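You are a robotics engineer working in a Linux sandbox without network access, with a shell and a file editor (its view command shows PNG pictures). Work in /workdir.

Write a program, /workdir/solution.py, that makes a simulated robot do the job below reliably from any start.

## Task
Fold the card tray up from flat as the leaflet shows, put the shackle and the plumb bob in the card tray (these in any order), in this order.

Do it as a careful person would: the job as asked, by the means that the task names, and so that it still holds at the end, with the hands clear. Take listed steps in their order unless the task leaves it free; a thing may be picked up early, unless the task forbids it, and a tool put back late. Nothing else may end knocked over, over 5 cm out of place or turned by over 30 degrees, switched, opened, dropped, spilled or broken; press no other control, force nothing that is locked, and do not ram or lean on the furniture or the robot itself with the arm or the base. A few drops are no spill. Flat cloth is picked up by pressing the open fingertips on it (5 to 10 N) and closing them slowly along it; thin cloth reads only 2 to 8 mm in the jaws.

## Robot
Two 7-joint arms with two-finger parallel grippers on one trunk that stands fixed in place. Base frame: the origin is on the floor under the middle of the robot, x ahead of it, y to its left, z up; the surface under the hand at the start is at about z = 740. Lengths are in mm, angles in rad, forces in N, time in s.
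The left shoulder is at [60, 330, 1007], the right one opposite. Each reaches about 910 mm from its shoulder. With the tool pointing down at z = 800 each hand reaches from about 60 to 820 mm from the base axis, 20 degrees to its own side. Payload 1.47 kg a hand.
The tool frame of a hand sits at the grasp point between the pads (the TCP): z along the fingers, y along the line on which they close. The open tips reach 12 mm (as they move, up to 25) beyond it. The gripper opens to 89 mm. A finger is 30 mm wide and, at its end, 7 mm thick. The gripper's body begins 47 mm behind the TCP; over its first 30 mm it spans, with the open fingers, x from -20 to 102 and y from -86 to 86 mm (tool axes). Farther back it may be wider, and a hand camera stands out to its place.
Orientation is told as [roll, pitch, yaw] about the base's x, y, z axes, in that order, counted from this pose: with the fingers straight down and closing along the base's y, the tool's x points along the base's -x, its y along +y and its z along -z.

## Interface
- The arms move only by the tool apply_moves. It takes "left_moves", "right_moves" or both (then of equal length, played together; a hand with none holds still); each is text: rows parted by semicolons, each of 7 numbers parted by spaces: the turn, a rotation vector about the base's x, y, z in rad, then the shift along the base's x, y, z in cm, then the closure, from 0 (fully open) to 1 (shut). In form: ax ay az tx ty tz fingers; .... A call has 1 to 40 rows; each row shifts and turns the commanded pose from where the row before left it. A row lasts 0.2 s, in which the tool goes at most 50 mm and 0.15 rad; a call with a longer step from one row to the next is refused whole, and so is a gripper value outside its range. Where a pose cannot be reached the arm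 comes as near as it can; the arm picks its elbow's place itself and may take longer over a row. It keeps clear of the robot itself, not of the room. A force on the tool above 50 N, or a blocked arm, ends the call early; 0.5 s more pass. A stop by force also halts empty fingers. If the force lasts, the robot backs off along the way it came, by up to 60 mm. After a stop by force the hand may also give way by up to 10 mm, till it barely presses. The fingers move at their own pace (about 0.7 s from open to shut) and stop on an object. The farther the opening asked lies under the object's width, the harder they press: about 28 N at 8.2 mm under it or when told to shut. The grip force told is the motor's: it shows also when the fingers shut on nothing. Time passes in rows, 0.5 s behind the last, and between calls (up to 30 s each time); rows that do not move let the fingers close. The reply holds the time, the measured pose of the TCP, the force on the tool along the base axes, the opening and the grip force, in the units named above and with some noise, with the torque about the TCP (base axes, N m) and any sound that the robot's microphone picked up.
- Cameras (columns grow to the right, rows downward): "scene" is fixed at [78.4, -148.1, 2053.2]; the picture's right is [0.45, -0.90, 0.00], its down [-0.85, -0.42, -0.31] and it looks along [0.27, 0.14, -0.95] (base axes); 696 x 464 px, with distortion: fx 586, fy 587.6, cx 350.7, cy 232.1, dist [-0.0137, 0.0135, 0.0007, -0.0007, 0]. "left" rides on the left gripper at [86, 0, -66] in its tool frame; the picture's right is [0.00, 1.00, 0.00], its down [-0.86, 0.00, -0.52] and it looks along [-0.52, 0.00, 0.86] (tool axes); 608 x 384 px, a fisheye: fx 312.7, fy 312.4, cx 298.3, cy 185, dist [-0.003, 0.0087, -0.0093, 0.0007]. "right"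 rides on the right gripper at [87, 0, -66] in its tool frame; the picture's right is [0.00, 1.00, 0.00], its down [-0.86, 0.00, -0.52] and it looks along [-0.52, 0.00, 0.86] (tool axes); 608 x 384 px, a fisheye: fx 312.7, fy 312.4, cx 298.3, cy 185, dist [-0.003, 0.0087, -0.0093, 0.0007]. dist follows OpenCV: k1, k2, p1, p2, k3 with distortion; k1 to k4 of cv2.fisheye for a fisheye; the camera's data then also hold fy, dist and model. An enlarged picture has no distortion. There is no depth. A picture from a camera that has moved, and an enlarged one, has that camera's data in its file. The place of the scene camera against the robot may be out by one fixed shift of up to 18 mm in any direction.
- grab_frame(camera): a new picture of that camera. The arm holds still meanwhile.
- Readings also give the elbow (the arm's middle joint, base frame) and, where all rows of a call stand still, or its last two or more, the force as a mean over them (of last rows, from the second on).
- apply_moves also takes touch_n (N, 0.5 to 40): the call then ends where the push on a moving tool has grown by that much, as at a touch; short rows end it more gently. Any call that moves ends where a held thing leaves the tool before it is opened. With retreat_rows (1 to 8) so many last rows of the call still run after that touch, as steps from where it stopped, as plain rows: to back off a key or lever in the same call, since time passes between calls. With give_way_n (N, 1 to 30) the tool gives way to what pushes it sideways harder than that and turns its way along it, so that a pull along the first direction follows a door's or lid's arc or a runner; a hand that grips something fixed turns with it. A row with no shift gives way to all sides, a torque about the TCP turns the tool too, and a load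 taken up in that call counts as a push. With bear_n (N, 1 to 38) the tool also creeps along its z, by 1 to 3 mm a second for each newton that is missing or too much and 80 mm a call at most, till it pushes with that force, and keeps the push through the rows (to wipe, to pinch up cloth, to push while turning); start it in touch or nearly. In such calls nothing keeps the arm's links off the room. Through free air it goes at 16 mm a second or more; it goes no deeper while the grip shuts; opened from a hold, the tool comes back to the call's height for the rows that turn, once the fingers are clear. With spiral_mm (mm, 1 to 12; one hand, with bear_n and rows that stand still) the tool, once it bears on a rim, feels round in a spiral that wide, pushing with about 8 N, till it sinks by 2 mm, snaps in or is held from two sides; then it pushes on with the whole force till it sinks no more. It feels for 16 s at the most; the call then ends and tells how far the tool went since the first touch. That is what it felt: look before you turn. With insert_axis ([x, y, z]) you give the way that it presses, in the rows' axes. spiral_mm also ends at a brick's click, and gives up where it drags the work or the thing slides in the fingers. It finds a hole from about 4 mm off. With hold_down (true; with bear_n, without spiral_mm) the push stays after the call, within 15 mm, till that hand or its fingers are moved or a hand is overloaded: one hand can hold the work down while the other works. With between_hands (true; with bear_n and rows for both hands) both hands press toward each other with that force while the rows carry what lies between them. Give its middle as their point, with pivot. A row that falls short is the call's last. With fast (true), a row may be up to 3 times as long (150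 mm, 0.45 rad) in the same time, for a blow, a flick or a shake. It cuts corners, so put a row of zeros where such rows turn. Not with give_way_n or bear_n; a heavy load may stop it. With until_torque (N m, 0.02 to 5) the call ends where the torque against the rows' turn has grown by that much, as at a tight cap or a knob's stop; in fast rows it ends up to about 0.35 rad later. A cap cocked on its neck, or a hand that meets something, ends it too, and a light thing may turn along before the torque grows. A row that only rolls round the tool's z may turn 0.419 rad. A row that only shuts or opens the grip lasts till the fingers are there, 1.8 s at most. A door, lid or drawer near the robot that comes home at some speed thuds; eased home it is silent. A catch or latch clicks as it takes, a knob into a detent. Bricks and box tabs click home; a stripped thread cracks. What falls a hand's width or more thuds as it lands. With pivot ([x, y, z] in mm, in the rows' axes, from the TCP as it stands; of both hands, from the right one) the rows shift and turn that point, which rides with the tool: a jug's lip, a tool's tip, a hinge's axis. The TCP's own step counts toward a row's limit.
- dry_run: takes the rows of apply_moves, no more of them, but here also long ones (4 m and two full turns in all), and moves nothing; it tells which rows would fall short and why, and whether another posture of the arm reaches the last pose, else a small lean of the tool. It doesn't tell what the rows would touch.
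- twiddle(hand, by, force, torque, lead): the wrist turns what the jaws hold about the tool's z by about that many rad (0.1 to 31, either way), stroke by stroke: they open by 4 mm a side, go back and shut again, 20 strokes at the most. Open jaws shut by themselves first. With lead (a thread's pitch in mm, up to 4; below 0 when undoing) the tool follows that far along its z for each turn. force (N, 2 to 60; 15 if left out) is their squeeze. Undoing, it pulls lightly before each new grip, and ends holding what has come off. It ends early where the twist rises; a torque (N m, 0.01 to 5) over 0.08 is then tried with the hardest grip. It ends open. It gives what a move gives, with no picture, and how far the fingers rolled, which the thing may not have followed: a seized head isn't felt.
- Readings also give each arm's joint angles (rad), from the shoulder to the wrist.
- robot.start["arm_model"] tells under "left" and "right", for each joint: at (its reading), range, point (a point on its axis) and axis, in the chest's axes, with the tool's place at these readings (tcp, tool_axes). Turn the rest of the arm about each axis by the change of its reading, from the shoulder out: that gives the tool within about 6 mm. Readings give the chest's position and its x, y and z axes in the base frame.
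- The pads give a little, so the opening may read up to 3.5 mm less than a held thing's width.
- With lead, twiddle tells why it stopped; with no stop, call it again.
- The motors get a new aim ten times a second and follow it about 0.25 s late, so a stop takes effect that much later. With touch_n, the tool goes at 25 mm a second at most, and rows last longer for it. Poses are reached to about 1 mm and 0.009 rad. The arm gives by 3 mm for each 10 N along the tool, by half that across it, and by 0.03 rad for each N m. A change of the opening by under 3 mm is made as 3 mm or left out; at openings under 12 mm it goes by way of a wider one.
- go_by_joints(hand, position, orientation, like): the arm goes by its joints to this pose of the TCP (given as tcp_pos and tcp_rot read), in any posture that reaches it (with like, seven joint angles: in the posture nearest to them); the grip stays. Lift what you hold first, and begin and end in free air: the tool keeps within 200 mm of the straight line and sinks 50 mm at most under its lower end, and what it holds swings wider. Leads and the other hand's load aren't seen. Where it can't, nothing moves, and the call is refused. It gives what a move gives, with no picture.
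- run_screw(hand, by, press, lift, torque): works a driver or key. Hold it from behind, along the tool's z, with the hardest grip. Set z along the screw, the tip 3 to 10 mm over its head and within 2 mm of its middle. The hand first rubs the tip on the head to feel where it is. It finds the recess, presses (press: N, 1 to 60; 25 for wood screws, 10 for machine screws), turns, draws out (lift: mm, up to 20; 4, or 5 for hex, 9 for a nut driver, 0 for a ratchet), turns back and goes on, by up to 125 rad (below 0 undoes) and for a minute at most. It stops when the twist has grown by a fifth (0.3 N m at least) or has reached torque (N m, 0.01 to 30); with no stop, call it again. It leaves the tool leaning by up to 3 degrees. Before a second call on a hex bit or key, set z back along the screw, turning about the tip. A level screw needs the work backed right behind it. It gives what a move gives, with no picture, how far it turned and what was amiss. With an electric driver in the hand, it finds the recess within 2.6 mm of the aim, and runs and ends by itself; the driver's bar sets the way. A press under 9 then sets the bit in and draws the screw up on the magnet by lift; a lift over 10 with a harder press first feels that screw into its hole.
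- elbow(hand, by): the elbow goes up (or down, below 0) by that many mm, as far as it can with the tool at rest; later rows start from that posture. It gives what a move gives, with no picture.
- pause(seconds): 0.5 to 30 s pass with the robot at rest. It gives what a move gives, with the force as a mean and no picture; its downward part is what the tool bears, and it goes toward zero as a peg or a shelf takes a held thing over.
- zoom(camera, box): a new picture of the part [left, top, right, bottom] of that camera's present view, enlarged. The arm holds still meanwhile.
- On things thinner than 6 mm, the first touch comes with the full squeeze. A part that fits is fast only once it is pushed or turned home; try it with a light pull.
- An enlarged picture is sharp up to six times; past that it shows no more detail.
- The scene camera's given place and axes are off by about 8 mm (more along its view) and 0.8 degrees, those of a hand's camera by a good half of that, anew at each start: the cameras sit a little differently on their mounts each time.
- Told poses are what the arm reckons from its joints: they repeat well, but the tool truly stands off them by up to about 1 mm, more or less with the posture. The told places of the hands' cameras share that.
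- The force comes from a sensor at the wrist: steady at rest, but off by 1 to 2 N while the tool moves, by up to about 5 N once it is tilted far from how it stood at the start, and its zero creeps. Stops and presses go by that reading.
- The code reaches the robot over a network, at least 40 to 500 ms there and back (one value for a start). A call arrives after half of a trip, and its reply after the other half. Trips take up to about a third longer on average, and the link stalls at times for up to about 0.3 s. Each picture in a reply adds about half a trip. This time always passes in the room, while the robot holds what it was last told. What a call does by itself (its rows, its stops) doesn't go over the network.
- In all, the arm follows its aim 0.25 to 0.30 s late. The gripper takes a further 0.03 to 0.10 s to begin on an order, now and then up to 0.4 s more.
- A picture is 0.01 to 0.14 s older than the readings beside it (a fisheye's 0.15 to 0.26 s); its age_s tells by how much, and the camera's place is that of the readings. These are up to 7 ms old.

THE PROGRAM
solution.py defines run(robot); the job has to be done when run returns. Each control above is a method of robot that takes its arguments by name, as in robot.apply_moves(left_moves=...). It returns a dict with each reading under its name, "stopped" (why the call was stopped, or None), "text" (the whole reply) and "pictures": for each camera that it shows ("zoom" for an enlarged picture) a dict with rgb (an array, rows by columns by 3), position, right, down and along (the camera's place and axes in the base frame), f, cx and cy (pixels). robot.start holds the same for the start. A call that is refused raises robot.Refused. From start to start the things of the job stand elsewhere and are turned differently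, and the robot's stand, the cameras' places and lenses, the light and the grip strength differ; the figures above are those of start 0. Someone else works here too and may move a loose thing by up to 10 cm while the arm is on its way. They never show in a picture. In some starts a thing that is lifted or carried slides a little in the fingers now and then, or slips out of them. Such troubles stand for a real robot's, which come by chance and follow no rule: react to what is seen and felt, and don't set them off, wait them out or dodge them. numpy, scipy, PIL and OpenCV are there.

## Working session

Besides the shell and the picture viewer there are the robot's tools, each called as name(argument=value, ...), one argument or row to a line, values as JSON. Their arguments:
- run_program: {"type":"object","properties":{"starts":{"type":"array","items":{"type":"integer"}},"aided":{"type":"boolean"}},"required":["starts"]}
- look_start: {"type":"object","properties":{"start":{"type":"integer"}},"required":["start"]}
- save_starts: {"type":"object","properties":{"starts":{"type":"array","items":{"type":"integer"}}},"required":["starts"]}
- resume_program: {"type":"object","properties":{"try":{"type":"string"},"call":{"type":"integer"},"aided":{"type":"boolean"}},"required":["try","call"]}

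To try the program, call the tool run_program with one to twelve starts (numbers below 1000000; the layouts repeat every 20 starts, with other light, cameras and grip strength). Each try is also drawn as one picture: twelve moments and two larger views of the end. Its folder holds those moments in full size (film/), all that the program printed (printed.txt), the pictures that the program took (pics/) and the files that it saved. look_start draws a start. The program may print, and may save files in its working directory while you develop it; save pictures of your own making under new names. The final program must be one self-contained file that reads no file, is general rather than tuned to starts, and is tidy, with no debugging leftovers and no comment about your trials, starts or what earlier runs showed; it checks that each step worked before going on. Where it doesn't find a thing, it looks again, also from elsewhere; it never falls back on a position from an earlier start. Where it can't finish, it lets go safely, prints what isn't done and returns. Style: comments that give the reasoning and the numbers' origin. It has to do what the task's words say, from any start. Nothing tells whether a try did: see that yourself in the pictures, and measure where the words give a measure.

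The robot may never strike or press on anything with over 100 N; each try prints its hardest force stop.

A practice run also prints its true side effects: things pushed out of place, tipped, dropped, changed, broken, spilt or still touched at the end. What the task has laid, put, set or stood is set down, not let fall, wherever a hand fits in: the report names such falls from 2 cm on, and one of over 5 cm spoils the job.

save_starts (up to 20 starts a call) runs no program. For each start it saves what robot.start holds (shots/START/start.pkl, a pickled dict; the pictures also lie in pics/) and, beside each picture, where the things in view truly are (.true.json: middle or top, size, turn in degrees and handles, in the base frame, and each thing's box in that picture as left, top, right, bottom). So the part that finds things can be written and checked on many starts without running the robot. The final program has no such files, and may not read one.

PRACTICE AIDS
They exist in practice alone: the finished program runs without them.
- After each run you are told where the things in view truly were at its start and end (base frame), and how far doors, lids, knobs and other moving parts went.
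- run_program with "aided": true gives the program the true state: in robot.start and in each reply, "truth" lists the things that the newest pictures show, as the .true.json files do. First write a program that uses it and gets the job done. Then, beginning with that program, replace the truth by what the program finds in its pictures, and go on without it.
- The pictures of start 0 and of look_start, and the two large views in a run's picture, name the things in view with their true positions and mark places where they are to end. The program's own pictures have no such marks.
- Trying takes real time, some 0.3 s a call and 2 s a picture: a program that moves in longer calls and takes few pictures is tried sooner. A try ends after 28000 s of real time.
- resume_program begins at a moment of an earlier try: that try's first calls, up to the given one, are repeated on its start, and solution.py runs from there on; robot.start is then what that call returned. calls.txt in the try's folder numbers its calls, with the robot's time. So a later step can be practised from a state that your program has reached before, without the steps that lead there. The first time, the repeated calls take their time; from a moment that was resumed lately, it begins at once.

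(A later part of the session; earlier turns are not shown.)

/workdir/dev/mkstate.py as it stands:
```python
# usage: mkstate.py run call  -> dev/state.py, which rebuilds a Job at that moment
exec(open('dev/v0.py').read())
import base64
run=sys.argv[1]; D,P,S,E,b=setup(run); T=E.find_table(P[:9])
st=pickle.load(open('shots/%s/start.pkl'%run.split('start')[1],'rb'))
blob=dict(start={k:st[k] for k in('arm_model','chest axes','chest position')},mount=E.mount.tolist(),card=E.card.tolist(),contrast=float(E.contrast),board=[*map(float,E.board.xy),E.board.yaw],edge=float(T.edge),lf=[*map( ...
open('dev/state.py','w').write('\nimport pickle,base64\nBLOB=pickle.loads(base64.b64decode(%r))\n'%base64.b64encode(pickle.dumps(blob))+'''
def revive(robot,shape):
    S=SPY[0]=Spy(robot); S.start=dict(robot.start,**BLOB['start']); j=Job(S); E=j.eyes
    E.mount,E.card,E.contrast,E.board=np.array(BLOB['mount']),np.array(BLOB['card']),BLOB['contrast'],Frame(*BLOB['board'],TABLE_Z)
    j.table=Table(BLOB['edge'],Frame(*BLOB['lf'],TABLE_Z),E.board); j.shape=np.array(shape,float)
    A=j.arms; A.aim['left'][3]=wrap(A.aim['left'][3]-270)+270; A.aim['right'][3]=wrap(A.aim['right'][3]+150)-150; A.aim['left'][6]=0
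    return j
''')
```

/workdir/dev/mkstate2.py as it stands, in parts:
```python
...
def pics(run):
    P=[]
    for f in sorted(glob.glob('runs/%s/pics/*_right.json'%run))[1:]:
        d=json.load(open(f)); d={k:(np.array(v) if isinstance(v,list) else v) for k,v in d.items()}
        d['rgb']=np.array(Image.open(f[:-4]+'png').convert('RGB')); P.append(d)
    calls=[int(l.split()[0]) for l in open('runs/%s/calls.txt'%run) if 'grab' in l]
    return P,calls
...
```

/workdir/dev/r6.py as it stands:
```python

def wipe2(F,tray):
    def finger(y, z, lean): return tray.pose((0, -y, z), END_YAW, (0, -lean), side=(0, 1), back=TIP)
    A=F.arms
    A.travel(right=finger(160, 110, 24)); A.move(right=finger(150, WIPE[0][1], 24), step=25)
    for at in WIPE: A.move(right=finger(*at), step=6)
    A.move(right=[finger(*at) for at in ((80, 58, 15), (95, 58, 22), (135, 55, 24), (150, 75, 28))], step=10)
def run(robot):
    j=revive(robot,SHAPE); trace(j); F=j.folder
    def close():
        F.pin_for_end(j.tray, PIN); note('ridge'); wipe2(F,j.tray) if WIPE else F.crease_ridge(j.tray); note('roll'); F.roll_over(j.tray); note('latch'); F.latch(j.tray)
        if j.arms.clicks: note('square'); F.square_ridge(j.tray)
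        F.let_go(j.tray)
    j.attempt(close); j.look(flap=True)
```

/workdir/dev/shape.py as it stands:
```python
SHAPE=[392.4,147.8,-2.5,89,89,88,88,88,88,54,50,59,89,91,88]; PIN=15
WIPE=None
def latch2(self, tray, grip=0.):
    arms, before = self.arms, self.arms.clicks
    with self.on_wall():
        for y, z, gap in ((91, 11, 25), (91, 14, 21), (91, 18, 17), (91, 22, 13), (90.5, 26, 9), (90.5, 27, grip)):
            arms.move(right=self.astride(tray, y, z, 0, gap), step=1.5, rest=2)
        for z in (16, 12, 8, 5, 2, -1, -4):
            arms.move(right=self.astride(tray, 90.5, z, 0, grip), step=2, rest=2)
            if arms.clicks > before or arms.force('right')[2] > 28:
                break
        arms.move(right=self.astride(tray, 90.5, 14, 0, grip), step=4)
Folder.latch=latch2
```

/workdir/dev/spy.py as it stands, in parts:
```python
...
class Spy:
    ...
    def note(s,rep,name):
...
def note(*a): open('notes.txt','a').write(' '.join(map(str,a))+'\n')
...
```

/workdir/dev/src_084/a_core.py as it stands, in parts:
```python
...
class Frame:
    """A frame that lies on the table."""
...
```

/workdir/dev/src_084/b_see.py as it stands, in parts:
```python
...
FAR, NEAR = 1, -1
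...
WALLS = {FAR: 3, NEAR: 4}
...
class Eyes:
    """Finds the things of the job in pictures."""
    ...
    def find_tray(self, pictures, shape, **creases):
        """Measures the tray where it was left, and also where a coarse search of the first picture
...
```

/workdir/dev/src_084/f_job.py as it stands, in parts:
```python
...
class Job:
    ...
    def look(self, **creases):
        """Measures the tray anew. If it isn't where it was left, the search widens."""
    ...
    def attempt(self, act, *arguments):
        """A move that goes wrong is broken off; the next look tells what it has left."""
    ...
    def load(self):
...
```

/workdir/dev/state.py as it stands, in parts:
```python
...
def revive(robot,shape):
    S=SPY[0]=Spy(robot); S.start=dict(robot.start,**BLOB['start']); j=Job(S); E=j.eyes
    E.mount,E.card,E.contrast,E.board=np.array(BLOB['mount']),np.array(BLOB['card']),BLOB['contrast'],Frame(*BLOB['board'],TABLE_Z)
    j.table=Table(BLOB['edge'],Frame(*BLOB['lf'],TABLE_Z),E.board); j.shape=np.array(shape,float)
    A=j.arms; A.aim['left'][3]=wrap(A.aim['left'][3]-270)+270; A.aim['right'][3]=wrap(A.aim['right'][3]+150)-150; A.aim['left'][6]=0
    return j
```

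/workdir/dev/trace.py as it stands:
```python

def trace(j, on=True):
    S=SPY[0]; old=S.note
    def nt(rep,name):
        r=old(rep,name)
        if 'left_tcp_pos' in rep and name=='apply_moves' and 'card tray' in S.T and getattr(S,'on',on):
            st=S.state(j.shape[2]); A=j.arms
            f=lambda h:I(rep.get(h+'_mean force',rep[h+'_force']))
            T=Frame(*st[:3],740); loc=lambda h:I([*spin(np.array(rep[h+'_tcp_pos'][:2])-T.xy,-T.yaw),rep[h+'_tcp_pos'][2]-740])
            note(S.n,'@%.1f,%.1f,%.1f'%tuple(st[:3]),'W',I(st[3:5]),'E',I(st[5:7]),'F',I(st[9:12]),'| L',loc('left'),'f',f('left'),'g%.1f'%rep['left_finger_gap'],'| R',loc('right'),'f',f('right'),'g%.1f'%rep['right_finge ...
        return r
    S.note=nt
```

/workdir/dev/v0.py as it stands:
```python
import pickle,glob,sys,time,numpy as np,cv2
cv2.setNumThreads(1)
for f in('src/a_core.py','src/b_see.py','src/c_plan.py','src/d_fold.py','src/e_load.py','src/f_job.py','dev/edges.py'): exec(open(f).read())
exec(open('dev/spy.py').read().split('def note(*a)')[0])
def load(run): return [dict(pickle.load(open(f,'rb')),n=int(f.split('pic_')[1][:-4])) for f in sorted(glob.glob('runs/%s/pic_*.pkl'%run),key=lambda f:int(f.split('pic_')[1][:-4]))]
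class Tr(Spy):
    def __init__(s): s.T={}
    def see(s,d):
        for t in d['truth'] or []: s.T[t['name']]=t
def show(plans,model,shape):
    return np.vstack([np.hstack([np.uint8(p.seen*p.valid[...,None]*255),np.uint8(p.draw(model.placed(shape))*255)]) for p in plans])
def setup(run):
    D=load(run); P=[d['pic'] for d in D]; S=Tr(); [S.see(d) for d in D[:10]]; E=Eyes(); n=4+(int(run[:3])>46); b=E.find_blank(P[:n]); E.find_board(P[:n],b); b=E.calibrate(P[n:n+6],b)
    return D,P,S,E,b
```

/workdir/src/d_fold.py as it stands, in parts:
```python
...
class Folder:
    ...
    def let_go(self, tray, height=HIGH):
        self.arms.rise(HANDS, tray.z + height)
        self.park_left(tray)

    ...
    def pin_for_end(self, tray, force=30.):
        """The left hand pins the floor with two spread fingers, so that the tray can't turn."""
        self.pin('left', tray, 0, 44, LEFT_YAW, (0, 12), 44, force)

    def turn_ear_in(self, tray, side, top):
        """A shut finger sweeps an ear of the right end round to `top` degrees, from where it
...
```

```bash
cd /workdir && cat dev/mkstate2.py; cat dev/state.py | cut -c1-200; sed -n '158,176p' runs/087_start241/calls.txt; sed -n '215,233p' runs/087_start252/calls.txt; cat dev/spy.py
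```

```text
# usage: mkstate2.py run -> dev/state.py from the png/json pictures of a run without the spy
exec(open('dev/v0.py').read())
import base64,json
from PIL import Image
def pics(run):
    P=[]
    for f in sorted(glob.glob('runs/%s/pics/*_right.json'%run))[1:]:
        d=json.load(open(f)); d={k:(np.array(v) if isinstance(v,list) else v) for k,v in d.items()}
        d['rgb']=np.array(Image.open(f[:-4]+'png').convert('RGB')); P.append(d)
    calls=[int(l.split()[0]) for l in open('runs/%s/calls.txt'%run) if 'grab' in l]
    return P,calls
if __name__=='__main__':
    run=sys.argv[1]; P,calls=pics(run); E=Eyes(); b=E.find_blank(P[:5]); E.find_board(P[:5],b); b=E.calibrate(P[5:11],b); T=E.find_table(P[:9])
    st=pickle.load(open('shots/%s/start.pkl'%run.split('start')[1],'rb'))
    blob=dict(start={k:st[k] for k in('arm_model','chest axes','chest position')},mount=E.mount.tolist(),card=E.card.tolist(),contrast=float(E.contrast),board=[*map(float,E.board.xy),E.board.yaw],edge=float(T.edge),lf=[*map(float,T.leaflet.xy),T.leaflet.yaw])
    old=open('dev/mkstate.py').read(); tail=old[old.index("def revive"):old.rindex("''')")]
    open('dev/state.py','w').write('\nimport pickle,base64\nBLOB=pickle.loads(base64.b64decode(%r))\n'%base64.b64encode(pickle.dumps(blob))+tail)
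    pickle.dump((E.mount,E.card,E.contrast,blob['board']),open('dev/eyes.pkl','wb'))
    np.set_printoptions(precision=1,suppress=True,linewidth=200)
    print(blob['mount'],blob['edge'],blob['lf'],blob['board'])
    if len(sys.argv)>2:
        shape=np.array(eval(sys.argv[2]),float)
        for c in map(int,sys.argv[3:]):
            i=calls.index(c); shape,q=E.find_tray(P[i-1:i+1],shape,flap=True); print(c,shape,q)

import pickle,base64
BLOB=pickle.loads(base64.b64decode(b'gASVRwgAAAAAAAB9lCiMBXN0YXJ0lH2UKIwJYXJtX21vZGVslH2UKIwEbGVmdJR9lCiMAmF0lF2UKEc/93DDTBqKxke/1SUcGTs6aUe/7Ka1Cw8nu0dAALuYx+KCQUe/0TltCRfWtkc/9FXPqs2ehEfAA7gtOEdvKmW
def revive(robot,shape):
    S=SPY[0]=Spy(robot); S.start=dict(robot.start,**BLOB['start']); j=Job(S); E=j.eyes
    E.mount,E.card,E.contrast,E.board=np.array(BLOB['mount']),np.array(BLOB['card']),BLOB['contrast'],Frame(*BLOB['board'],TABLE_Z)
    j.table=Table(BLOB['edge'],Frame(*BLOB['lf'],TABLE_Z),E.board); j.shape=np.array(shape,float)
    A=j.arms; A.aim['left'][3]=wrap(A.aim['left'][3]-270)+270; A.aim['right'][3]=wrap(A.aim['right'][3]+150)-150; A.aim['left'][6]=0
    return j
158 344.6 s pause
159 344.9 s grab_frame
160 350.8 s apply_moves
161 352.7 s apply_moves
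162 355.0 s apply_moves
163 356.2 s apply_moves
164 362.5 s apply_moves
165 364.1 s apply_moves
166 365.9 s apply_moves
167 368.0 s apply_moves
168 369.4 s apply_moves
169 372.6 s go_by_joints
170 373.9 s pause
171 374.1 s grab_frame
172 375.8 s go_by_joints
173 377.1 s pause
174 377.3 s grab_frame
175 381.6 s apply_moves
176 383.2 s apply_moves
215 468.4 s pause
216 468.7 s grab_frame
217 473.7 s apply_moves
218 475.5 s apply_moves
219 476.9 s apply_moves
220 478.6 s apply_moves
221 480.8 s apply_moves
222 482.4 s apply_moves
223 486.9 s apply_moves
224 488.5 s apply_moves
225 490.2 s apply_moves
226 492.2 s apply_moves
227 494.4 s apply_moves
228 495.5 s apply_moves
229 497.7 s apply_moves
230 500.4 s apply_moves
231 502.2 s apply_moves
232 504.3 s go_by_joints
233 505.6 s pause


import pickle, time
np.set_printoptions(precision=1,suppress=True,linewidth=200)
class Spy:
    """logs calls, keeps truth"""
    def __init__(s,r):
        s.r=r; s.start=r.start; s.Refused=r.Refused; s.T={}; s.n=0; s.last=r.start; s.note(r.start,'start'); s.J={h:[] for h in HANDS}
    def note(s,rep,name):
        open('log.txt','a').write('=== %d %s\n'%(s.n,name)+rep.get('text','')+'\n')
        for t in rep.get('truth') or []:
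            o=s.T.get(t['name'])
            if o and t['name'] in('shackle','plumb bob','leaflet','goods board','card tray') and np.linalg.norm(np.subtract(o['centre'],t['centre']))>8: open('moves.txt','a').write('%d %s %s %.0f -> %s %.0f\n'%(s.n,t['name'],o['centre'],o['yaw'],t['centre'],t['yaw']))
            s.T[t['name']]=t
        if 'left_tcp_pos' in rep: s.last=rep
        if rep.get('pictures') and name!='start':
            for k,p in rep['pictures'].items(): pickle.dump(dict(pic=p,truth=rep.get('truth'),read={k:v for k,v in s.last.items() if k not in('pictures','truth','text')}),open('pic_%03d.pkl'%s.n,'wb'))
        return rep
    def __getattr__(s,k):
        def f(**kw):
            s.n+=1; rep=s.note(getattr(s.r,k)(**kw),k)
            if 'left_tcp_pos' in rep:
                for h in HANDS: s.J[h].append(list(rep[h+'_joint angles'])+[rep[h+'_elbow'][1]])
            return rep
        return f
    def state(s,yaw=0.):
        T=s.T; c=T['card tray']; own=c['yaw']
        a,b=[T.get('card tray %s outer wall'%e) for e in('left','right')]
        if a and b:
            d=np.array(b['pivot'])-a['pivot']; o=np.degrees(np.arctan2(d[1],d[0]))
            if abs(wrap(o-own))<1 and np.linalg.norm((np.array(b['pivot'])+a['pivot'])[:2]/2-c['centre'][:2])<1.5: own=own+wrap(o-own)/2
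        flip=abs(wrap(own-90-yaw))>90
        E={1:'left' if flip else 'right',-1:'right' if flip else 'left'}; S={1:'back' if flip else 'front',-1:'front' if flip else 'back'}
        g=lambda n:T['card tray '+n]['now'] if 'card tray '+n in T else 0.
        v=np.zeros(15); v[:3]=*c['centre'][:2],wrap(own-90+180*flip-yaw)+yaw
        for k,i in WALLS.items(): v[i]=g(S[k]+' wall')
        for (k,e),i in EARS.items(): v[i]=g(E[e]+' '+S[k]+' ear')
        for e,i in FLAPS.items(): v[i]=g(E[e]+' outer wall'),g(E[e]+' wall top'),g(E[e]+' inner wall')
        return v
    def flags(s):
        J={h:np.array(s.J[h] or [[0,0,0,2,0,1,0,0]]) for h in HANDS}; s.J={h:[] for h in HANDS}
        return ' '.join(['J4<%.1f'%J['left'][:,3].max()]*int(J['left'][:,3].max()>2.9)+['elb%.0f'%J['right'][:,7].min()]*int(J['right'][:,7].min()<-335))
    def table(s):
        T=s.T; b=T['goods board']; l=T.get('leaflet')
        lf=Frame(*(np.array(l['centre'][:2])+spin((96.5,0),l['yaw']-90)),l['yaw']+90,740) if l else Frame(800,0,0,740)
        return lf,Frame(*b['centre'][:2],b['yaw'],740)
def note(*a): open('notes.txt','a').write(' '.join(map(str,a))+'\n')
I=lambda v:','.join('%.0f'%x for x in v)
def _wrap(cls,name,after):
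    f=getattr(cls,name)
    def g(self,*a,**k):
        t=time.process_time(); r=f(self,*a,**k); after(self,r,time.process_time()-t,*a,**k); return r
    setattr(cls,name,g)
SPY=[None]
def _looked(j,r,t,**k):
    S=SPY[0]; m=j.shape; o='%d look @%s W%s E%s F%s'%(S.n,I(m[:3]),I(m[3:5]),I(m[5:7]),I(m[9:12]))
    if 'card tray' in S.T:
        tr=S.state(m[2]); o+=' | err %s W%s E%s F%s'%((m-tr)[:3],I(tr[3:5]),I(tr[5:7]),I(tr[9:12]))
    note(o,S.flags())
def _surveyed(j,r,t):
    S=SPY[0]; T=j.table; o='survey edge %.0f lf %s board %s mount %s card %s'%(T.edge,I([*T.leaflet.xy,T.leaflet.yaw]),I([*T.board.xy,T.board.yaw]),j.eyes.mount,I(j.eyes.card*100))
    if S.T:
        lf,bo=S.table(); o+=' | err edge %.0f lf %.0f/%.0f board %s/%.0f'%(T.edge-EDGES[np.linalg.norm(EDGES[:,:2]-S.start['right_tcp_pos'][:2],axis=1).argmin(),2],spin(T.leaflet.xy-lf.xy,-lf.yaw)[0],wrap(T.leaflet.yaw-lf.yaw),I(T.board.xy-bo.xy),wrap(T.board.yaw-bo.yaw,180))
    note(o)
def _thing(e,r,t,pic,kind,near,rad,z):
    S=SPY[0]; F,q=r; o='   %d %s r%d z%.0f %s q%.2f'%(S.n,kind.name,rad,z,I([*F.xy,F.yaw]),q)
    if kind.name in S.T:
        tt=S.T[kind.name]; yaw=tt['yaw']+90*(kind is KINDS[0]); o+=' | err %s/%.0f z%.0f'%(I(spin(F.xy-tt['centre'][:2],-yaw)-((0,5),(5,0))[kind is KINDS[1]]),wrap(F.yaw-yaw),tt['centre'][2])
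    note(o)
_wrap(Job,'look',_looked); _wrap(Job,'survey',_surveyed); _wrap(Eyes,'find_thing',_thing)
_wrap(Eyes,'find_tray',lambda e,r,t,p,*a,**k: note('   m%d %s q%.2f %.0fs'%(len(p),I(r[0][:3]),r[1],t)) if r[1]<.7 or len(p)==1 else None)
_wrap(Loader,'lower',lambda l,r,t,d: note('   lower %.1f gap %.1f'%(r,l.arms.gap('right'))))
_wrap(Folder,'slide',lambda f,r,t,*a: note('   slide',a[1],I(a[2][0]),I(a[2][-1])))
_run=run
def run(robot):
    SPY[0]=Spy(robot); _run(SPY[0]); note('end',SPY[0].n,SPY[0].last['t'])
```

save_starts(
  starts=[241,252],
)

```text
shots/241: start.pkl, pics/000_scene.true.json, pics/000_right.true.json, pics/000_left.true.json
shots/252: start.pkl, pics/000_scene.true.json, pics/000_right.true.json, pics/000_left.true.json
```

```bash
cd /workdir && python3 dev/mkstate2.py 087_start241 "[440,158,4,95,95,-43,-43,-43,-43,0,0,0,0,0,0]" 159 174 && cp dev/state.py dev/state241.py; ls runs/087_start241/film runs/087_start241/pics | head -30
```

```text
[3.4486885929762865, -4.166108089484237, -3.4548177533647237, 0.37509897946054593, 0.1744751361046484, 0.06839922114773446] 341.0 [763.9185439123574, 111.33394312777182, 1.0] [469.65770241134385, -192.91222992758924, 1.663512605575638]
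159 [449.1 170.7   3.5  95.   95.  -43.  -43.  -43.  -43.   -4.3   3.5   5.1   0.    0.    0. ] 0.80098337
174 [440.  165.7   4.4  95.   95.  -43.  -43.  -43.  -43.   -2.4   5.8  -1.4   0.    0.    0. ] 0.8045199
runs/087_start241/film:
00_0s.png
01_41s.png
02_73s.png
03_113s.png
04_163s.png
05_209s.png
06_298s.png
07_374s.png
08_518s.png
09_720s.png
10_798s.png
11_924s.png

runs/087_start241/pics:
000_left.json
000_left.png
000_right.json
000_right.png
000_scene.json
000_scene.png
009_right.json
009_right.png
012_right.json
012_right.png
016_right.json
016_right.png
019_right.json
019_right.png
023_right.json
```

```bash
cd /workdir && cat > dev/r7.py <<'E'
def run(robot):
    j=revive(robot,[449.1,170.7,3.5,95,95,-43,-43,-43,-43,0,0,0,0,0,0]); trace(j); F=j.folder
    def ears():
        F.pin_for_end(j.tray); note('ear')
        for side in WALLS: F.turn_ear_in(j.tray,side,160)
        F.let_go(j.tray)
    j.attempt(ears); j.look(ears=WALLS)
E
./mkd dev/state.py dev/trace.py dev/r7.py
```

```text
(no output)
```

resume_program(
  try="087_start241",
  call=159,
  aided=true,
)

```text
start 241: the program ran to its end; ended at 402 s after 26 calls; force stops 1, the hardest at 50 N; side effects: none; picture: runs/089_start241/film.png
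truly, at the start (base frame, mm): card tray middle [533.0, 151.0, 741.0], turned 149.0 degrees; shackle middle [468.0, -139.0, 759.0], turned 2.0 degrees; card tray inside top [531.0, 148.0, 743.0], turned 149.0 degrees; plumb bob middle [472.0, -248.0, 761.0], turned 82.0 degrees; card tray front wall middle [574.0, 220.0, 741.0], turned to -0.0 degrees (shut 90.0, open 0.0); card tray right front ear middle [480.0, 275.0, 741.0], turned to -0.0 degrees (shut 90.0, open 0.0); card tray right outer wall middle [436.0, 209.0, 741.0], turned to 0.0 degrees (shut 90.0, open 0.0); goods board middle [470.0, -193.0, 744.0], turned 2.0 degrees; card tray right wall top middle [413.0, 223.0, 741.0], turned to -0.0 degrees (shut 90.0, open 0.0); card tray back wall middle [492.0, 82.0, 741.0], turned to -0.0 degrees (shut 90.0, open 0.0); card tray left front ear middle [668.0, 163.0, 741.0], turned to -0.0 degrees (shut 90.0, open 0.0); card tray left outer wall middle [630.0, 93.0, 741.0], turned to 0.0 degrees (shut 90.0, open 0.0); card tray right inner wall middle [390.0, 237.0, 741.0], turned to -0.0 degrees (shut 90.0, open 0.0); card tray right back ear middle [398.0, 139.0, 741.0], turned to -0.0 degrees (shut 90.0, open 0.0); card tray left wall top middle [653.0, 79.0, 741.0], turned to -0.0 degrees (shut 90.0, open 0.0); card tray left back ear middle [586.0, 27.0, 741.0], turned to 0.0 degrees (shut 90.0, open 0.0)
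truly, at the end (base frame, mm): card tray middle [449.0, 172.0, 741.0], turned 94.0 degrees; shackle middle [468.0, -139.0, 759.0], turned 2.0 degrees; card tray inside top [445.0, 171.0, 743.0], turned 94.0 degrees; plumb bob middle [472.0, -248.0, 761.0], turned 82.0 degrees; card tray left front ear middle [488.0, 88.0, 765.0], turned to 86.9 degrees (shut 90.0, open 0.0); card tray left back ear middle [423.0, 84.0, 765.0], turned to 89.3 degrees (shut 90.0, open 0.0); card tray left outer wall middle [457.0, 59.0, 742.0], turned to 0.0 degrees (shut 90.0, open 0.0); card tray left wall top middle [459.0, 32.0, 742.0], turned to 0.1 degrees (shut 90.0, open 0.0); card tray front wall middle [506.0, 176.0, 766.0], turned to 89.2 degrees (shut 90.0, open 0.0); card tray left inner wall middle [461.0, 5.0, 742.0], turned to -0.0 degrees (shut 90.0, open 0.0); card tray back wall middle [392.0, 168.0, 766.0], turned to 88.4 degrees (shut 90.0, open 0.0); card tray right front ear middle [516.0, 279.0, 764.0], turned to -43.3 degrees (shut 90.0, open 0.0); card tray right inner wall middle [438.0, 338.0, 742.0], turned to 0.0 degrees (shut 90.0, open 0.0); card tray right back ear middle [368.0, 269.0, 764.0], turned to -44.1 degrees (shut 90.0, open 0.0); card tray right wall top middle [440.0, 311.0, 742.0], turned to 0.0 degrees (shut 90.0, open 0.0); card tray right outer wall middle [442.0, 284.0, 742.0], turned to 0.0 degrees (shut 90.0, open 0.0)
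truly, parts that move: card tray front wall turns from 90 (shut) to 0 (open) degrees: -0 at the start, -0 to 160 on the way, 89.2 at the end; card tray right front ear turns from 90 (shut) to 0 (open) degrees: -0 at the start, -76.4 to 0.1 on the way, -43.3 at the end; card tray right outer wall turns from 90 (shut) to 0 (open) degrees: 0 at the start, 0 to 1.9 on the way, 0 at the end; card tray right wall top turns from 90 (shut) to 0 (open) degrees: -0 at the start, -0 to -0 on the way, 0 at the end; card tray back wall turns from 90 (shut) to 0 (open) degrees: -0 at the start, -0 to 160.2 on the way, 88.4 at the end; card tray left front ear turns from 90 (shut) to 0 (open) degrees: -0 at the start, -76.4 to 156.1 on the way, 86.9 at the end; card tray left outer wall turns from 90 (shut) to 0 (open) degrees: 0 at the start, 0 to 1.7 on the way, 0 at the end; card tray right inner wall turns from 90 (shut) to 0 (open) degrees: -0 at the start, -0 to -0 on the way, 0 at the end
```

```bash
cd /workdir && d=$(ls -d runs/* | tail -1); cat $d/notes.txt | cut -c1-170; cat $d/printed.txt
```

```text
1 @448.0,171.0,3.8 W 96,96 E -43,-44 F 0,0,-0 | L 1,48,93 f 0,-0,-1 g43.8 | R 27,-102,194 f 0,0,-0 g88.5  
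2 @448.0,171.0,3.8 W 96,96 E -43,-44 F 0,0,-0 | L 2,49,32 f -0,0,-1 g43.8 | R 27,-102,194 f 0,0,-0 g88.5  
3 @449.0,171.0,3.8 W 96,96 E -43,-44 F 0,0,-0 | L 2,49,29 f -3,0,10 g45.5 | R 26,-102,194 f 0,0,-0 g88.5  
4 @449.0,171.0,3.8 W 96,96 E -43,-44 F 0,0,-0 | L 3,49,28 f -6,-0,27 g46.9 | R 26,-102,194 f 0,0,-0 g88.5  
5 @449.0,171.0,3.8 W 96,96 E -43,-44 F 0,0,-0 | L 2,48,28 f -4,0,28 g46.9 | R 26,-102,194 f 0,0,-0 g88.5  
6 @449.0,171.0,3.8 W 96,96 E -43,-44 F 0,0,-0 | L 1,48,28 f -4,0,28 g46.9 | R 26,-102,194 f 0,0,-0 g88.5  
7 @449.0,171.0,3.8 W 96,96 E -43,-44 F 0,0,-0 | L 0,48,28 f -3,-0,29 g47.2 | R 26,-102,194 f 0,0,-0 g88.5  
ear
8 @449.0,171.0,3.8 W 96,96 E -43,-44 F 0,0,-0 | L 0,48,28 f -3,-0,29 g47.2 | R 115,-125,95 f 0,0,-0 g0.0  
9 @449.0,171.0,3.8 W 96,96 E -43,-44 F 0,0,-0 | L -0,49,28 f -3,-0,30 g47.2 | R 115,-124,35 f 0,-0,-0 g0.0  
10 @449.0,171.0,3.3 W 90,96 E 156,-44 F -0,0,-0 | L -0,49,28 f -3,-0,29 g47.2 | R 29,-72,35 f -1,-1,-0 g0.0  
11 @449.0,171.0,3.3 W 89,96 E 87,-44 F -0,0,-0 | L -0,48,28 f -3,-0,28 g47.2 | R 28,-111,103 f 0,-0,-0 g0.0  
12 @449.0,171.0,3.3 W 89,96 E 87,-44 F -0,0,-0 | L -0,48,28 f -3,-0,29 g47.2 | R -116,-124,95 f 0,-0,-0 g0.0  
13 @449.0,171.0,3.3 W 89,96 E 87,-44 F -0,0,-0 | L -0,49,28 f -3,-0,30 g47.2 | R -115,-124,35 f -1,-0,0 g0.0  
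14 @449.0,172.0,4.1 W 89,89 E 87,160 F -0,0,-0 | L 1,48,28 f -3,-0,29 g47.2 | R -27,-72,36 f 1,0,-0 g0.0  
15 @450.0,172.0,4.0 W 89,88 E 87,89 F -0,0,-0 | L -1,48,28 f -2,-0,28 g47.2 | R -29,-112,104 f -0,-0,-0 g0.0  
16 @450.0,172.0,4.0 W 89,88 E 87,89 F -0,0,-0 | L 1,47,28 f -2,1,12 g45.8 | R -30,-111,104 f -0,-0,0 g0.0  
17 @449.0,172.0,4.0 W 89,88 E 87,89 F 0,0,-0 | L -1,48,65 f 0,-0,-1 g44.1 | R -28,-111,128 f -0,-0,-0 g0.0 stopped in row 3 (left hand): th 
18 @449.0,172.0,4.0 W 89,88 E 87,89 F 0,0,-0 | L 1,48,150 f -0,-0,-1 g44.1 | R -29,-112,150 f -0,-0,-0 g0.0  
19 @449.0,172.0,4.0 W 89,88 E 87,89 F 0,0,-0 | L -68,304,230 f -0,1,-0 g0.0 | R -29,-112,150 f -0,-0,-0 g0.0  
20 @449.0,172.0,4.0 W 89,88 E 87,89 F 0,0,-0 | L -68,304,229 f 0,0,-0 g0.0 | R -29,-112,150 f 0,-0,-0 g88.5  
26 look @450,171,4 W95,95 E85,88 F0,0,0 | err [ 1.2 -1.2 -0.1] W89,88 E87,89 F0,0,-0 
```

```bash
cd /workdir && sed -n '43,92p' runs/087_start241/calls.txt | awk '{printf "%s:%s ", $1,$2}'; echo; cat > /tmp/sh.py <<'E'
import sys; sys.argv=['x']
exec(open('dev/mkstate2.py').read().split("if __name__")[0])
P,calls=pics('087_start241'); E=Eyes(); m,c,k,b=pickle.load(open('dev/eyes.pkl','rb')); E.mount,E.card,E.contrast,E.board=m,c,k,Frame(*b,740)
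i=calls.index(63); s,q=E.find_tray(P[i-1:i+1],np.r_[445,165,4,np.zeros(12)]); print(s[:3].round(2),q)
open('dev/shape.py','w').write('SHAPE=%r\n'%s.tolist())
E
python3 /tmp/sh.py; cat > dev/r7.py <<'E'
def run(robot):
    j=revive(robot,SHAPE); trace(j); F=j.folder
    j.attempt(F.crease_near_wall,j.tray,0); j.look(walls=[NEAR])
E
./mkd dev/state.py dev/trace.py dev/shape.py dev/r7.py
```

```text
43:64.8 44:72.6 45:77.4 46:79.0 47:80.7 48:81.7 49:83.6 50:84.6 51:86.0 52:94.8 53:97.4 54:98.6 55:100.6 56:106.6 57:108.1 58:111.4 59:112.7 60:112.9 61:114.6 62:115.9 63:116.1 64:121.7 65:123.3 66:124.7 67:126.8 68:128.7 69:130.3 70:131.9 71:135.3 72:136.9 73:138.5 74:140.5 75:142.4 76:144.0 77:145.6 78:147.2 79:149.4 80:151.0 81:153.6 82:157.8 83:159.7 84:161.3 85:162.9 86:164.7 87:165.9 88:168.2 89:171.0 90:172.3 91:175.0 92:176.3 
[447.1 165.9   5.3] 0.94650185
```

resume_program(
  try="087_start241",
  call=63,
  aided=true,
)

```text
start 241: the program ran to its end; ended at 174 s after 28 calls; force stops 0; side effects: none; picture: runs/090_start241/film.png
truly, at the start (base frame, mm): card tray middle [533.0, 151.0, 741.0], turned 149.0 degrees; shackle middle [468.0, -139.0, 759.0], turned 2.0 degrees; card tray inside top [531.0, 148.0, 743.0], turned 149.0 degrees; plumb bob middle [472.0, -248.0, 761.0], turned 82.0 degrees; card tray front wall middle [574.0, 220.0, 741.0], turned to -0.0 degrees (shut 90.0, open 0.0); card tray right front ear middle [480.0, 275.0, 741.0], turned to -0.0 degrees (shut 90.0, open 0.0); card tray right outer wall middle [436.0, 209.0, 741.0], turned to 0.0 degrees (shut 90.0, open 0.0); goods board middle [470.0, -193.0, 744.0], turned 2.0 degrees; card tray right wall top middle [413.0, 223.0, 741.0], turned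 to -0.0 degrees (shut 90.0, open 0.0); card tray back wall middle [492.0, 82.0, 741.0], turned to -0.0 degrees (shut 90.0, open 0.0); card tray left front ear middle [668.0, 163.0, 741.0], turned to -0.0 degrees (shut 90.0, open 0.0); card tray left outer wall middle [630.0, 93.0, 741.0], turned to 0.0 degrees (shut 90.0, open 0.0); card tray right inner wall middle [390.0, 237.0, 741.0], turned to -0.0 degrees (shut 90.0, open 0.0); card tray right back ear middle [398.0, 139.0, 741.0], turned to -0.0 degrees (shut 90.0, open 0.0); card tray left wall top middle [653.0, 79.0, 741.0], turned to -0.0 degrees (shut 90.0, open 0.0); card tray left back ear middle [586.0, 27.0, 741.0], turned to 0.0 degrees (shut 90.0, open 0.0)
truly, at the end (base frame, mm): card tray middle [445.0, 169.0, 741.0], turned 95.0 degrees; shackle middle [468.0, -139.0, 759.0], turned 2.0 degrees; card tray inside top [441.0, 169.0, 743.0], turned 95.0 degrees; plumb bob middle [472.0, -248.0, 761.0], turned 82.0 degrees; card tray left outer wall middle [454.0, 57.0, 742.0], turned to 0.9 degrees (shut 90.0, open 0.0); card tray left wall top middle [457.0, 30.0, 742.0], turned to -0.0 degrees (shut 90.0, open 0.0); card tray left front ear middle [533.0, 66.0, 742.0], turned to 0.0 degrees (shut 90.0, open 0.0); card tray left inner wall middle [459.0, 3.0, 743.0], turned to -0.0 degrees (shut 90.0, open 0.0); card tray left back ear middle [377.0, 54.0, 750.0], turned to 0.1 degrees (shut 90.0, open 0.0); card tray front wall middle [526.0, 176.0, 742.0], turned to 0.8 degrees (shut 90.0, open 0.0); card tray back wall middle [367.0, 163.0, 751.0], turned to 23.0 degrees (shut 90.0, open 0.0); card tray right inner wall middle [432.0, 335.0, 743.0], turned to 0.0 degrees (shut 90.0, open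 0.0); card tray right wall top middle [434.0, 308.0, 742.0], turned to 0.0 degrees (shut 90.0, open 0.0); card tray right outer wall middle [436.0, 281.0, 742.0], turned to 1.0 degrees (shut 90.0, open 0.0); card tray right front ear middle [515.0, 285.0, 742.0], turned to -0.0 degrees (shut 90.0, open 0.0); card tray right back ear middle [359.0, 272.0, 750.0], turned to 0.0 degrees (shut 90.0, open 0.0)
truly, parts that move: card tray front wall turns from 90 (shut) to 0 (open) degrees: -0 at the start, -0 to 5.9 on the way, 0.8 at the end; card tray right front ear turns from 90 (shut) to 0 (open) degrees: -0 at the start, -0 to -0 on the way, -0 at the end; card tray right outer wall turns from 90 (shut) to 0 (open) degrees: 0 at the start, 0 to 2.3 on the way, 1 at the end; card tray right wall top turns from 90 (shut) to 0 (open) degrees: -0 at the start, -0 to -0 on the way, 0 at the end; card tray back wall turns from 90 (shut) to 0 (open) degrees: -0 at the start, -0 to 64.3 on the way, 23 at the end; card tray left front ear turns from 90 (shut) to 0 (open) degrees: -0 at the start, -0 to -0 on the way, 0 at the end; card tray left outer wall turns from 90 (shut) to 0 (open) degrees: 0 at the start, 0 to 2.4 on the way, 0.9 at the end; card tray right inner wall turns from 90 (shut) to 0 (open) degrees: -0 at the start, -0 to -0 on the way, 0 at the end
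```

```bash
cd /workdir && d=$(ls -d runs/* | tail -1); cat $d/notes.txt | cut -c1-170; cat $d/printed.txt
```

```text
1 @446.0,166.0,5.1 W 0,-0 E 0,0 F 0,0,0 | L -60,292,230 f 0,0,-1 g0.0 | R -85,-1,94 f 0,1,-0 g0.0  
2 @446.0,166.0,5.1 W 0,-0 E 0,0 F 0,0,0 | L -60,292,230 f 0,0,-1 g0.0 | R -85,-0,34 f 0,0,-0 g0.0  
3 @446.0,168.0,5.1 W 0,-0 E 0,0 F 0,0,0 | L -61,290,230 f 0,0,-1 g0.0 | R -85,-2,27 f -0,-2,6 g0.0  
4 @447.0,168.0,5.1 W 0,-0 E 0,0 F 0,0,-0 | L -62,290,230 f 0,0,-1 g0.0 | R -86,-1,27 f -3,-8,22 g0.0  
5 @447.0,168.0,5.1 W 0,-0 E 0,0 F 0,0,-0 | L -62,290,230 f 0,0,-1 g0.0 | R -86,-1,27 f -0,-1,20 g0.0  
6 @447.0,168.0,5.1 W 0,-0 E 0,0 F 0,0,-0 | L -62,290,230 f 0,0,-1 g0.0 | R -86,-1,27 f -1,-2,23 g0.0  
7 @447.0,168.0,5.1 W 0,-0 E 0,0 F 0,0,-0 | L 93,-1,94 f 1,0,-1 g44.1 | R -86,-1,27 f -1,-2,23 g0.0  
8 @447.0,168.0,5.1 W 0,-0 E 0,0 F 0,0,-0 | L 94,-1,34 f 1,-0,-0 g44.1 | R -86,-1,27 f -1,-3,23 g0.0  
9 @447.0,168.0,5.1 W 0,-0 E 0,0 F 0,0,-0 | L 95,-1,28 f 0,1,0 g44.1 | R -86,-1,28 f 0,-1,3 g0.0 stopped in row 4 (left hand): th 
10 @447.0,170.0,5.1 W 0,0 E 0,0 F 0,0,-0 | L 95,-3,28 f 0,1,1 g44.1 | R -85,-2,27 f -2,-4,14 g0.0  
11 @447.0,170.0,5.1 W 0,0 E 0,0 F 0,0,-0 | L 95,-4,28 f 1,1,1 g44.1 | R -85,-2,27 f -2,-4,18 g0.0  
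12 @447.0,170.0,5.1 W 0,0 E 0,0 F 0,0,-0 | L 95,-4,28 f 1,1,1 g44.1 | R -85,-2,27 f -1,-3,21 g0.0  
13 @447.0,170.0,5.1 W 0,0 E 0,0 F 0,0,-0 | L 95,-4,28 f 1,1,1 g44.1 | R -85,-2,27 f -1,-1,22 g0.0  
14 @447.0,170.0,5.1 W 0,0 E 0,0 F 0,-0,-0 | L 84,-4,29 f 8,2,-1 g45.8 | R -85,-2,27 f -1,-1,22 g0.0  
15 @447.0,170.0,5.1 W 0,0 E 0,0 F 0,-0,-0 | L 85,-3,28 f 6,0,-0 g45.5 | R -85,-2,27 f -1,-1,22 g0.0  
16 @445.0,170.0,5.1 W 6,13 E 0,0 F 1,-0,-0 | L 82,-4,70 f 10,2,1 g46.5 | R -84,-2,27 f -1,-2,22 g0.0  
17 @414.0,167.0,5.1 W 5,64 E 0,0 F 2,-0,-0 | L 31,-4,173 f 3,1,1 g44.4 | R -53,-2,27 f -2,-2,22 g0.0  
18 @445.0,170.0,5.1 W 1,13 E 0,0 F 2,-0,-0 | L 99,-4,51 f 1,0,0 g44.1 | R -84,-2,27 f -1,-1,22 g0.0  
19 @445.0,170.0,5.1 W 1,13 E 0,0 F 2,-0,-0 | L 99,-4,50 f 0,0,0 g44.1 | R -83,-2,27 f -0,-2,5 g0.0  
20 @445.0,169.0,4.8 W 1,23 E 0,0 F 1,-0,-0 | L 99,-2,148 f 0,0,0 g44.1 | R -84,-1,149 f 0,0,0 g0.0  
21 @445.0,169.0,4.8 W 1,23 E 0,0 F 1,-0,-0 | L -60,303,231 f -0,0,-0 g0.0 | R -84,-1,148 f 1,1,-0 g0.0  
22 @445.0,169.0,4.8 W 1,23 E 0,0 F 1,-0,-0 | L -60,303,231 f 0,0,-0 g0.0 | R -84,-1,150 f 0,0,-0 g88.9  
28 look @447,169,5 W0,20 E0,0 F0,0,0 | err [ 1.6  0.  -0.1] W1,23 E0,0 F1,-0,-0 
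```

```bash
cd /workdir && python3 dev/mkstate2.py 087_start252 && cp dev/state.py dev/state252.py; cat > /tmp/sh.py <<'E'
import sys; sys.argv=['x']
exec(open('dev/mkstate2.py').read().split("if __name__")[0])
P,calls=pics('087_start252'); E=Eyes(); m,c,k,b=pickle.load(open('dev/eyes.pkl','rb')); E.mount,E.card,E.contrast,E.board=m,c,k,Frame(*b,740)
s=np.r_[397,193,0,89,89,88,88,-43,-43,np.zeros(6)]
for c in (181,216,237):
    i=calls.index(c); s,q=E.find_tray(P[i-1:i+1],s,flap=c>181); print(c,s.round(1),q)
    if c==216: open('dev/shape.py','w').write('SHAPE=%r; PIN=15; WIPE=None\n'%s.tolist())
E
python3 /tmp/sh.py; ./mkd dev/state.py dev/trace.py dev/shape.py dev/r6.py
```

```text
[1.1566024551119616, -0.8203303172177618, -8.45677659807354, 0.3196690760494808, 0.05909365682948848, -0.385440992149618] 188.0 [567.7414318072427, 218.6324854728328, 12.0] [419.08920538287737, -168.49726600030556, 21.6844464879322]
181 [377.4 198.1   4.6  89.   89.   88.   88.  -43.  -43.    0.    0.    0.    0.    0.    0. ] 0.8544825
216 [377.1 198.2   4.5  89.   89.   88.   88.  -43.  -43.   44.4  15.8  29.    0.    0.    0. ] 0.77231866
237 [376.7 206.1   4.8  89.   89.   88.   88.  -43.  -43.   47.1  13.1  30.3   0.    0.    0. ] 0.7684662
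```

resume_program(
  try="087_start252",
  call=216,
  aided=true,
)

```text
start 252: the program ran to its end; ended at 549 s after 41 calls; force stops 0; side effects: none; picture: runs/091_start252/film.png
truly, at the start (base frame, mm): card tray middle [402.0, 146.0, 741.0], turned -49.0 degrees; shackle middle [398.0, -118.0, 759.0], turned 21.0 degrees; card tray inside top [405.0, 149.0, 743.0], turned -49.0 degrees; plumb bob middle [438.0, -220.0, 761.0], turned 101.0 degrees; goods board middle [418.0, -168.0, 744.0], turned 21.0 degrees; leaflet middle [663.0, 238.0, 873.0], turned -78.0 degrees; card tray left back ear middle [390.0, 281.0, 741.0], turned to 0.0 degrees (shut 90.0, open 0.0); card tray back wall middle [463.0, 199.0, 741.0], turned to -0.0 degrees (shut 90.0, open 0.0); card tray left outer wall middle [328.0, 231.0, 741.0], turned to 0.0 degrees (shut 90.0, open 0.0); card tray left wall top middle [310.0, 252.0, 741.0], turned to -0.0 degrees (shut 90.0, open 0.0); card tray left inner wall middle [293.0, 272.0, 741.0], turned to -0.0 degrees (shut 90.0, open 0.0); card tray right inner wall middle [511.0, 20.0, 741.0], turned to -0.0 degrees (shut 90.0, open 0.0); card tray right back ear middle [533.0, 115.0, 741.0], turned to -0.0 degrees (shut 90.0, open 0.0); card tray right front ear middle [413.0, 12.0, 741.0], turned to -0.0 degrees (shut 90.0, open 0.0); card tray right wall top middle [493.0, 40.0, 741.0], turned to -0.0 degrees (shut 90.0, open 0.0); card tray left front ear middle [270.0, 177.0, 741.0], turned to -0.0 degrees (shut 90.0, open 0.0)
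truly, at the end (base frame, mm): card tray middle [379.0, 196.0, 741.0], turned -86.0 degrees; shackle middle [398.0, -118.0, 759.0], turned 21.0 degrees; card tray inside top [383.0, 197.0, 743.0], turned -86.0 degrees; plumb bob middle [438.0, -220.0, 761.0], turned 101.0 degrees; card tray right wall top middle [385.0, 111.0, 789.0], turned to 92.4 degrees (shut 90.0, open 0.0); card tray right back ear middle [418.0, 114.0, 765.0], turned to 89.5 degrees (shut 90.0, open 0.0); card tray right outer wall middle [385.0, 108.0, 766.0], turned to 89.4 degrees (shut 90.0, open 0.0); card tray right inner wall middle [385.0, 115.0, 766.0], turned to 86.8 degrees (shut 90.0, open 0.0); card tray right front ear middle [353.0, 109.0, 765.0], turned to 89.5 degrees (shut 90.0, open 0.0); card tray back wall middle [436.0, 200.0, 766.0], turned to 88.7 degrees (shut 90.0, open 0.0); card tray front wall middle [322.0, 192.0, 766.0], turned to 88.2 degrees (shut 90.0, open 0.0); card tray left inner wall middle [367.0, 363.0, 743.0], turned to -0.0 degrees (shut 90.0, open 0.0); card tray left back ear middle [445.0, 304.0, 764.0], turned to -43.2 degrees (shut 90.0, open 0.0); card tray left wall top middle [369.0, 336.0, 742.0], turned to -0.0 degrees (shut 90.0, open 0.0); card tray left front ear middle [298.0, 294.0, 764.0], turned to -43.0 degrees (shut 90.0, open 0.0); card tray left outer wall middle [371.0, 308.0, 742.0], turned to 1.0 degrees (shut 90.0, open 0.0)
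truly, parts that move: card tray left back ear turns from 90 (shut) to 0 (open) degrees: 0 at the start, -76 to 0.1 on the way, -43.2 at the end; card tray back wall turns from 90 (shut) to 0 (open) degrees: -0 at the start, -0 to 159.9 on the way, 88.7 at the end; card tray left outer wall turns from 90 (shut) to 0 (open) degrees: 0 at the start, 0 to 3.7 on the way, 1 at the end; card tray left wall top turns from 90 (shut) to 0 (open) degrees: -0 at the start, -0 to -0 on the way, -0 at the end; card tray left inner wall turns from 90 (shut) to 0 (open) degrees: -0 at the start, -0 to -0 on the way, -0 at the end; card tray right inner wall turns from 90 (shut) to 0 (open) degrees: -0 at the start, -0 to 109.9 on the way, 86.8 at the end; card tray right back ear turns from 90 (shut) to 0 (open) degrees: -0 at the start, -76 to 158.8 on the way, 89.5 at the end; card tray right front ear turns from 90 (shut) to 0 (open) degrees: -0 at the start, -75.8 to 158.1 on the way, 89.5 at the end
```

```bash
cd /workdir && d=$(ls -d runs/* | tail -1); cat $d/notes.txt | cut -c1-170; cat $d/printed.txt
```

```text
1 @378.0,198.0,4.1 W 89,87 E 89,88 F 47,14,26 | L -1,49,93 f 0,-0,-1 g44.3 | R 25,-102,194 f -0,-0,0 g88.7  
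2 @378.0,198.0,4.1 W 89,87 E 89,88 F 47,14,26 | L -2,50,33 f -0,0,-0 g44.3 | R 25,-102,194 f -0,-0,0 g88.7  
3 @379.0,198.0,4.1 W 89,87 E 89,88 F 47,14,26 | L -1,50,28 f -3,0,11 g46.5 | R 24,-102,194 f -0,-0,0 g88.7  
4 @379.0,198.0,4.1 W 89,87 E 89,88 F 47,14,26 | L -2,50,28 f -4,1,19 g46.5 | R 24,-102,194 f 0,-0,0 g88.7  
5 @379.0,198.0,4.1 W 89,87 E 89,88 F 47,14,26 | L -2,50,28 f -2,1,15 g45.9 | R 24,-102,194 f 0,-0,0 g88.7  
ridge
6 @379.0,198.0,4.1 W 89,87 E 89,88 F 47,14,26 | L -2,50,28 f -2,-0,15 g45.6 | R -1,-176,130 f 0,-1,0 g0.0  
7 @379.0,198.0,4.1 W 89,87 E 89,88 F 47,14,26 | L -2,50,28 f -2,-1,15 g45.6 | R -0,-166,48 f -0,-0,0 g0.0  
8 @379.0,199.0,4.8 W 89,87 E 101,101 F 91,70,27 | L -2,49,28 f -2,2,15 g45.3 | R -1,-86,76 f -3,-6,12 g0.0  
9 @379.0,199.0,4.8 W 89,87 E 89,88 F 51,35,26 | L -1,49,28 f -2,2,15 g45.3 | R -3,-168,93 f 0,-0,0 g0.0  
roll
10 @379.0,199.0,4.8 W 89,87 E 89,88 F 51,35,26 | L -1,49,28 f -2,1,15 g45.3 | R -3,-167,87 f -0,-0,0 g47.7  
11 @379.0,199.0,4.3 W 89,87 E 89,89 F 89,98,57 | L -2,49,28 f -2,1,15 g45.3 | R -2,-78,36 f -0,0,2 g28.5  
latch
12 @379.0,199.0,4.3 W 89,87 E 89,89 F 89,98,60 | L -2,49,28 f -2,1,15 g45.3 | R -3,-78,36 f 0,3,-2 g24.5  
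13 @379.0,198.0,4.1 W 89,87 E 89,89 F 89,97,62 | L -2,49,29 f -2,-1,16 g45.3 | R -3,-78,38 f 1,6,-3 g23.9  
14 @379.0,198.0,4.1 W 89,87 E 89,89 F 88,83,82 | L -2,49,29 f -2,-2,17 g45.3 | R -3,-81,42 f 1,6,-3 g19.2  
15 @379.0,198.0,4.3 W 89,87 E 89,89 F 89,74,97 | L -2,49,30 f -2,-3,18 g45.3 | R -3,-82,45 f 0,6,-4 g15.2  
16 @379.0,198.0,4.3 W 89,87 E 90,90 F 90,70,108 | L -2,49,30 f -3,-3,19 g45.6 | R -3,-84,48 f 1,7,-5 g10.8  
17 @379.0,197.0,4.0 W 89,87 E 90,90 F 90,70,109 | L -2,49,30 f -3,-4,20 g45.6 | R -4,-83,49 f 1,11,-8 g11.2  
18 @379.0,196.0,4.1 W 89,87 E 90,90 F 90,70,110 | L -2,50,29 f -1,-5,15 g45.0 | R -3,-85,39 f -0,4,-3 g9.6  
19 @379.0,196.0,4.1 W 89,87 E 90,90 F 90,70,110 | L -2,50,29 f -1,-5,15 g45.0 | R -3,-85,38 f -3,2,2 g9.6  
20 @379.0,196.0,4.1 W 89,87 E 90,90 F 90,71,109 | L -2,50,29 f -0,-5,14 g45.0 | R -2,-85,38 f -5,-1,9 g9.6  
21 @379.0,196.0,4.1 W 89,87 E 90,90 F 90,77,103 | L -2,50,29 f -0,-5,14 g45.0 | R -2,-85,37 f -5,-2,13 g9.6  
22 @379.0,196.0,4.1 W 89,88 E 90,90 F 90,81,100 | L -2,50,29 f -0,-5,14 g45.0 | R -2,-85,36 f -5,-3,16 g9.6  CLICK
23 @379.0,196.0,4.1 W 89,88 E 90,90 F 90,81,100 | L -2,50,29 f -1,-5,16 g45.0 | R -2,-85,37 f 1,5,-4 g9.6  
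24 @379.0,196.0,3.9 W 89,88 E 90,90 F 90,81,98 | L -2,50,29 f -1,-5,15 g45.0 | R -2,-85,35 f 0,0,0 g33.5  
25 @379.0,196.0,3.9 W 89,88 E 90,90 F 90,81,98 | L -2,50,29 f -1,-5,15 g45.0 | R -1,-86,100 f -0,-0,1 g33.5  
square
26 @379.0,196.0,3.9 W 89,88 E 90,90 F 90,81,98 | L -2,50,29 f -1,-5,15 g45.0 | R -2,-82,98 f -0,-0,0 g0.0  
27 @379.0,197.0,3.9 W 89,88 E 90,90 F 90,81,98 | L -2,49,29 f -1,-4,15 g45.0 | R -1,-83,83 f 0,-0,0 g0.0  
28 @379.0,197.0,3.9 W 89,88 E 90,90 F 90,81,98 | L -2,49,29 f -1,-4,14 g45.0 | R -2,-82,76 f -1,-1,4 g0.0  
29 @379.0,197.0,3.9 W 89,88 E 90,90 F 91,87,93 | L -2,49,29 f -1,-4,14 g45.0 | R -1,-81,75 f -4,-4,15 g0.0  
30 @379.0,197.0,4.1 W 89,88 E 90,90 F 91,94,87 | L -2,49,29 f -0,-4,14 g45.3 | R -2,-81,74 f -6,-7,22 g0.0  
31 @379.0,197.0,4.1 W 89,88 E 90,90 F 91,94,87 | L -1,49,29 f -3,0,15 g45.0 | R -2,-81,74 f -7,-9,25 g0.0  
32 @379.0,196.0,4.0 W 89,88 E 90,90 F 89,92,87 | L -3,50,75 f -0,-0,-0 g43.7 | R -1,-82,96 f -0,-0,0 g0.0 stopped in row 4 (left hand): th 
33 @379.0,196.0,4.0 W 89,88 E 90,90 F 89,92,87 | L -2,50,150 f -1,-0,0 g43.7 | R -1,-81,150 f -0,-0,1 g0.0  
34 @379.0,196.0,4.0 W 89,88 E 90,90 F 89,92,87 | L 2,304,230 f -0,0,-0 g0.0 | R -1,-81,150 f -0,-0,0 g0.0  
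35 @379.0,196.0,4.0 W 89,88 E 90,90 F 89,92,87 | L 2,303,230 f -0,-0,-0 g0.0 | R -1,-81,150 f -0,-0,0 g88.7  
41 look @378,198,4 W89,89 E88,88 F89,72,85 | err [-0.9  1.5  0.3] W89,88 E90,90 F89,92,87 
```

```bash
cd /workdir && ./mk src/a_core.py src/b_see.py src/c_plan.py src/d_fold.py src/e_load.py src/f_job.py && cmp solution.py dev/final_087.py && echo same
```

```text
same
```

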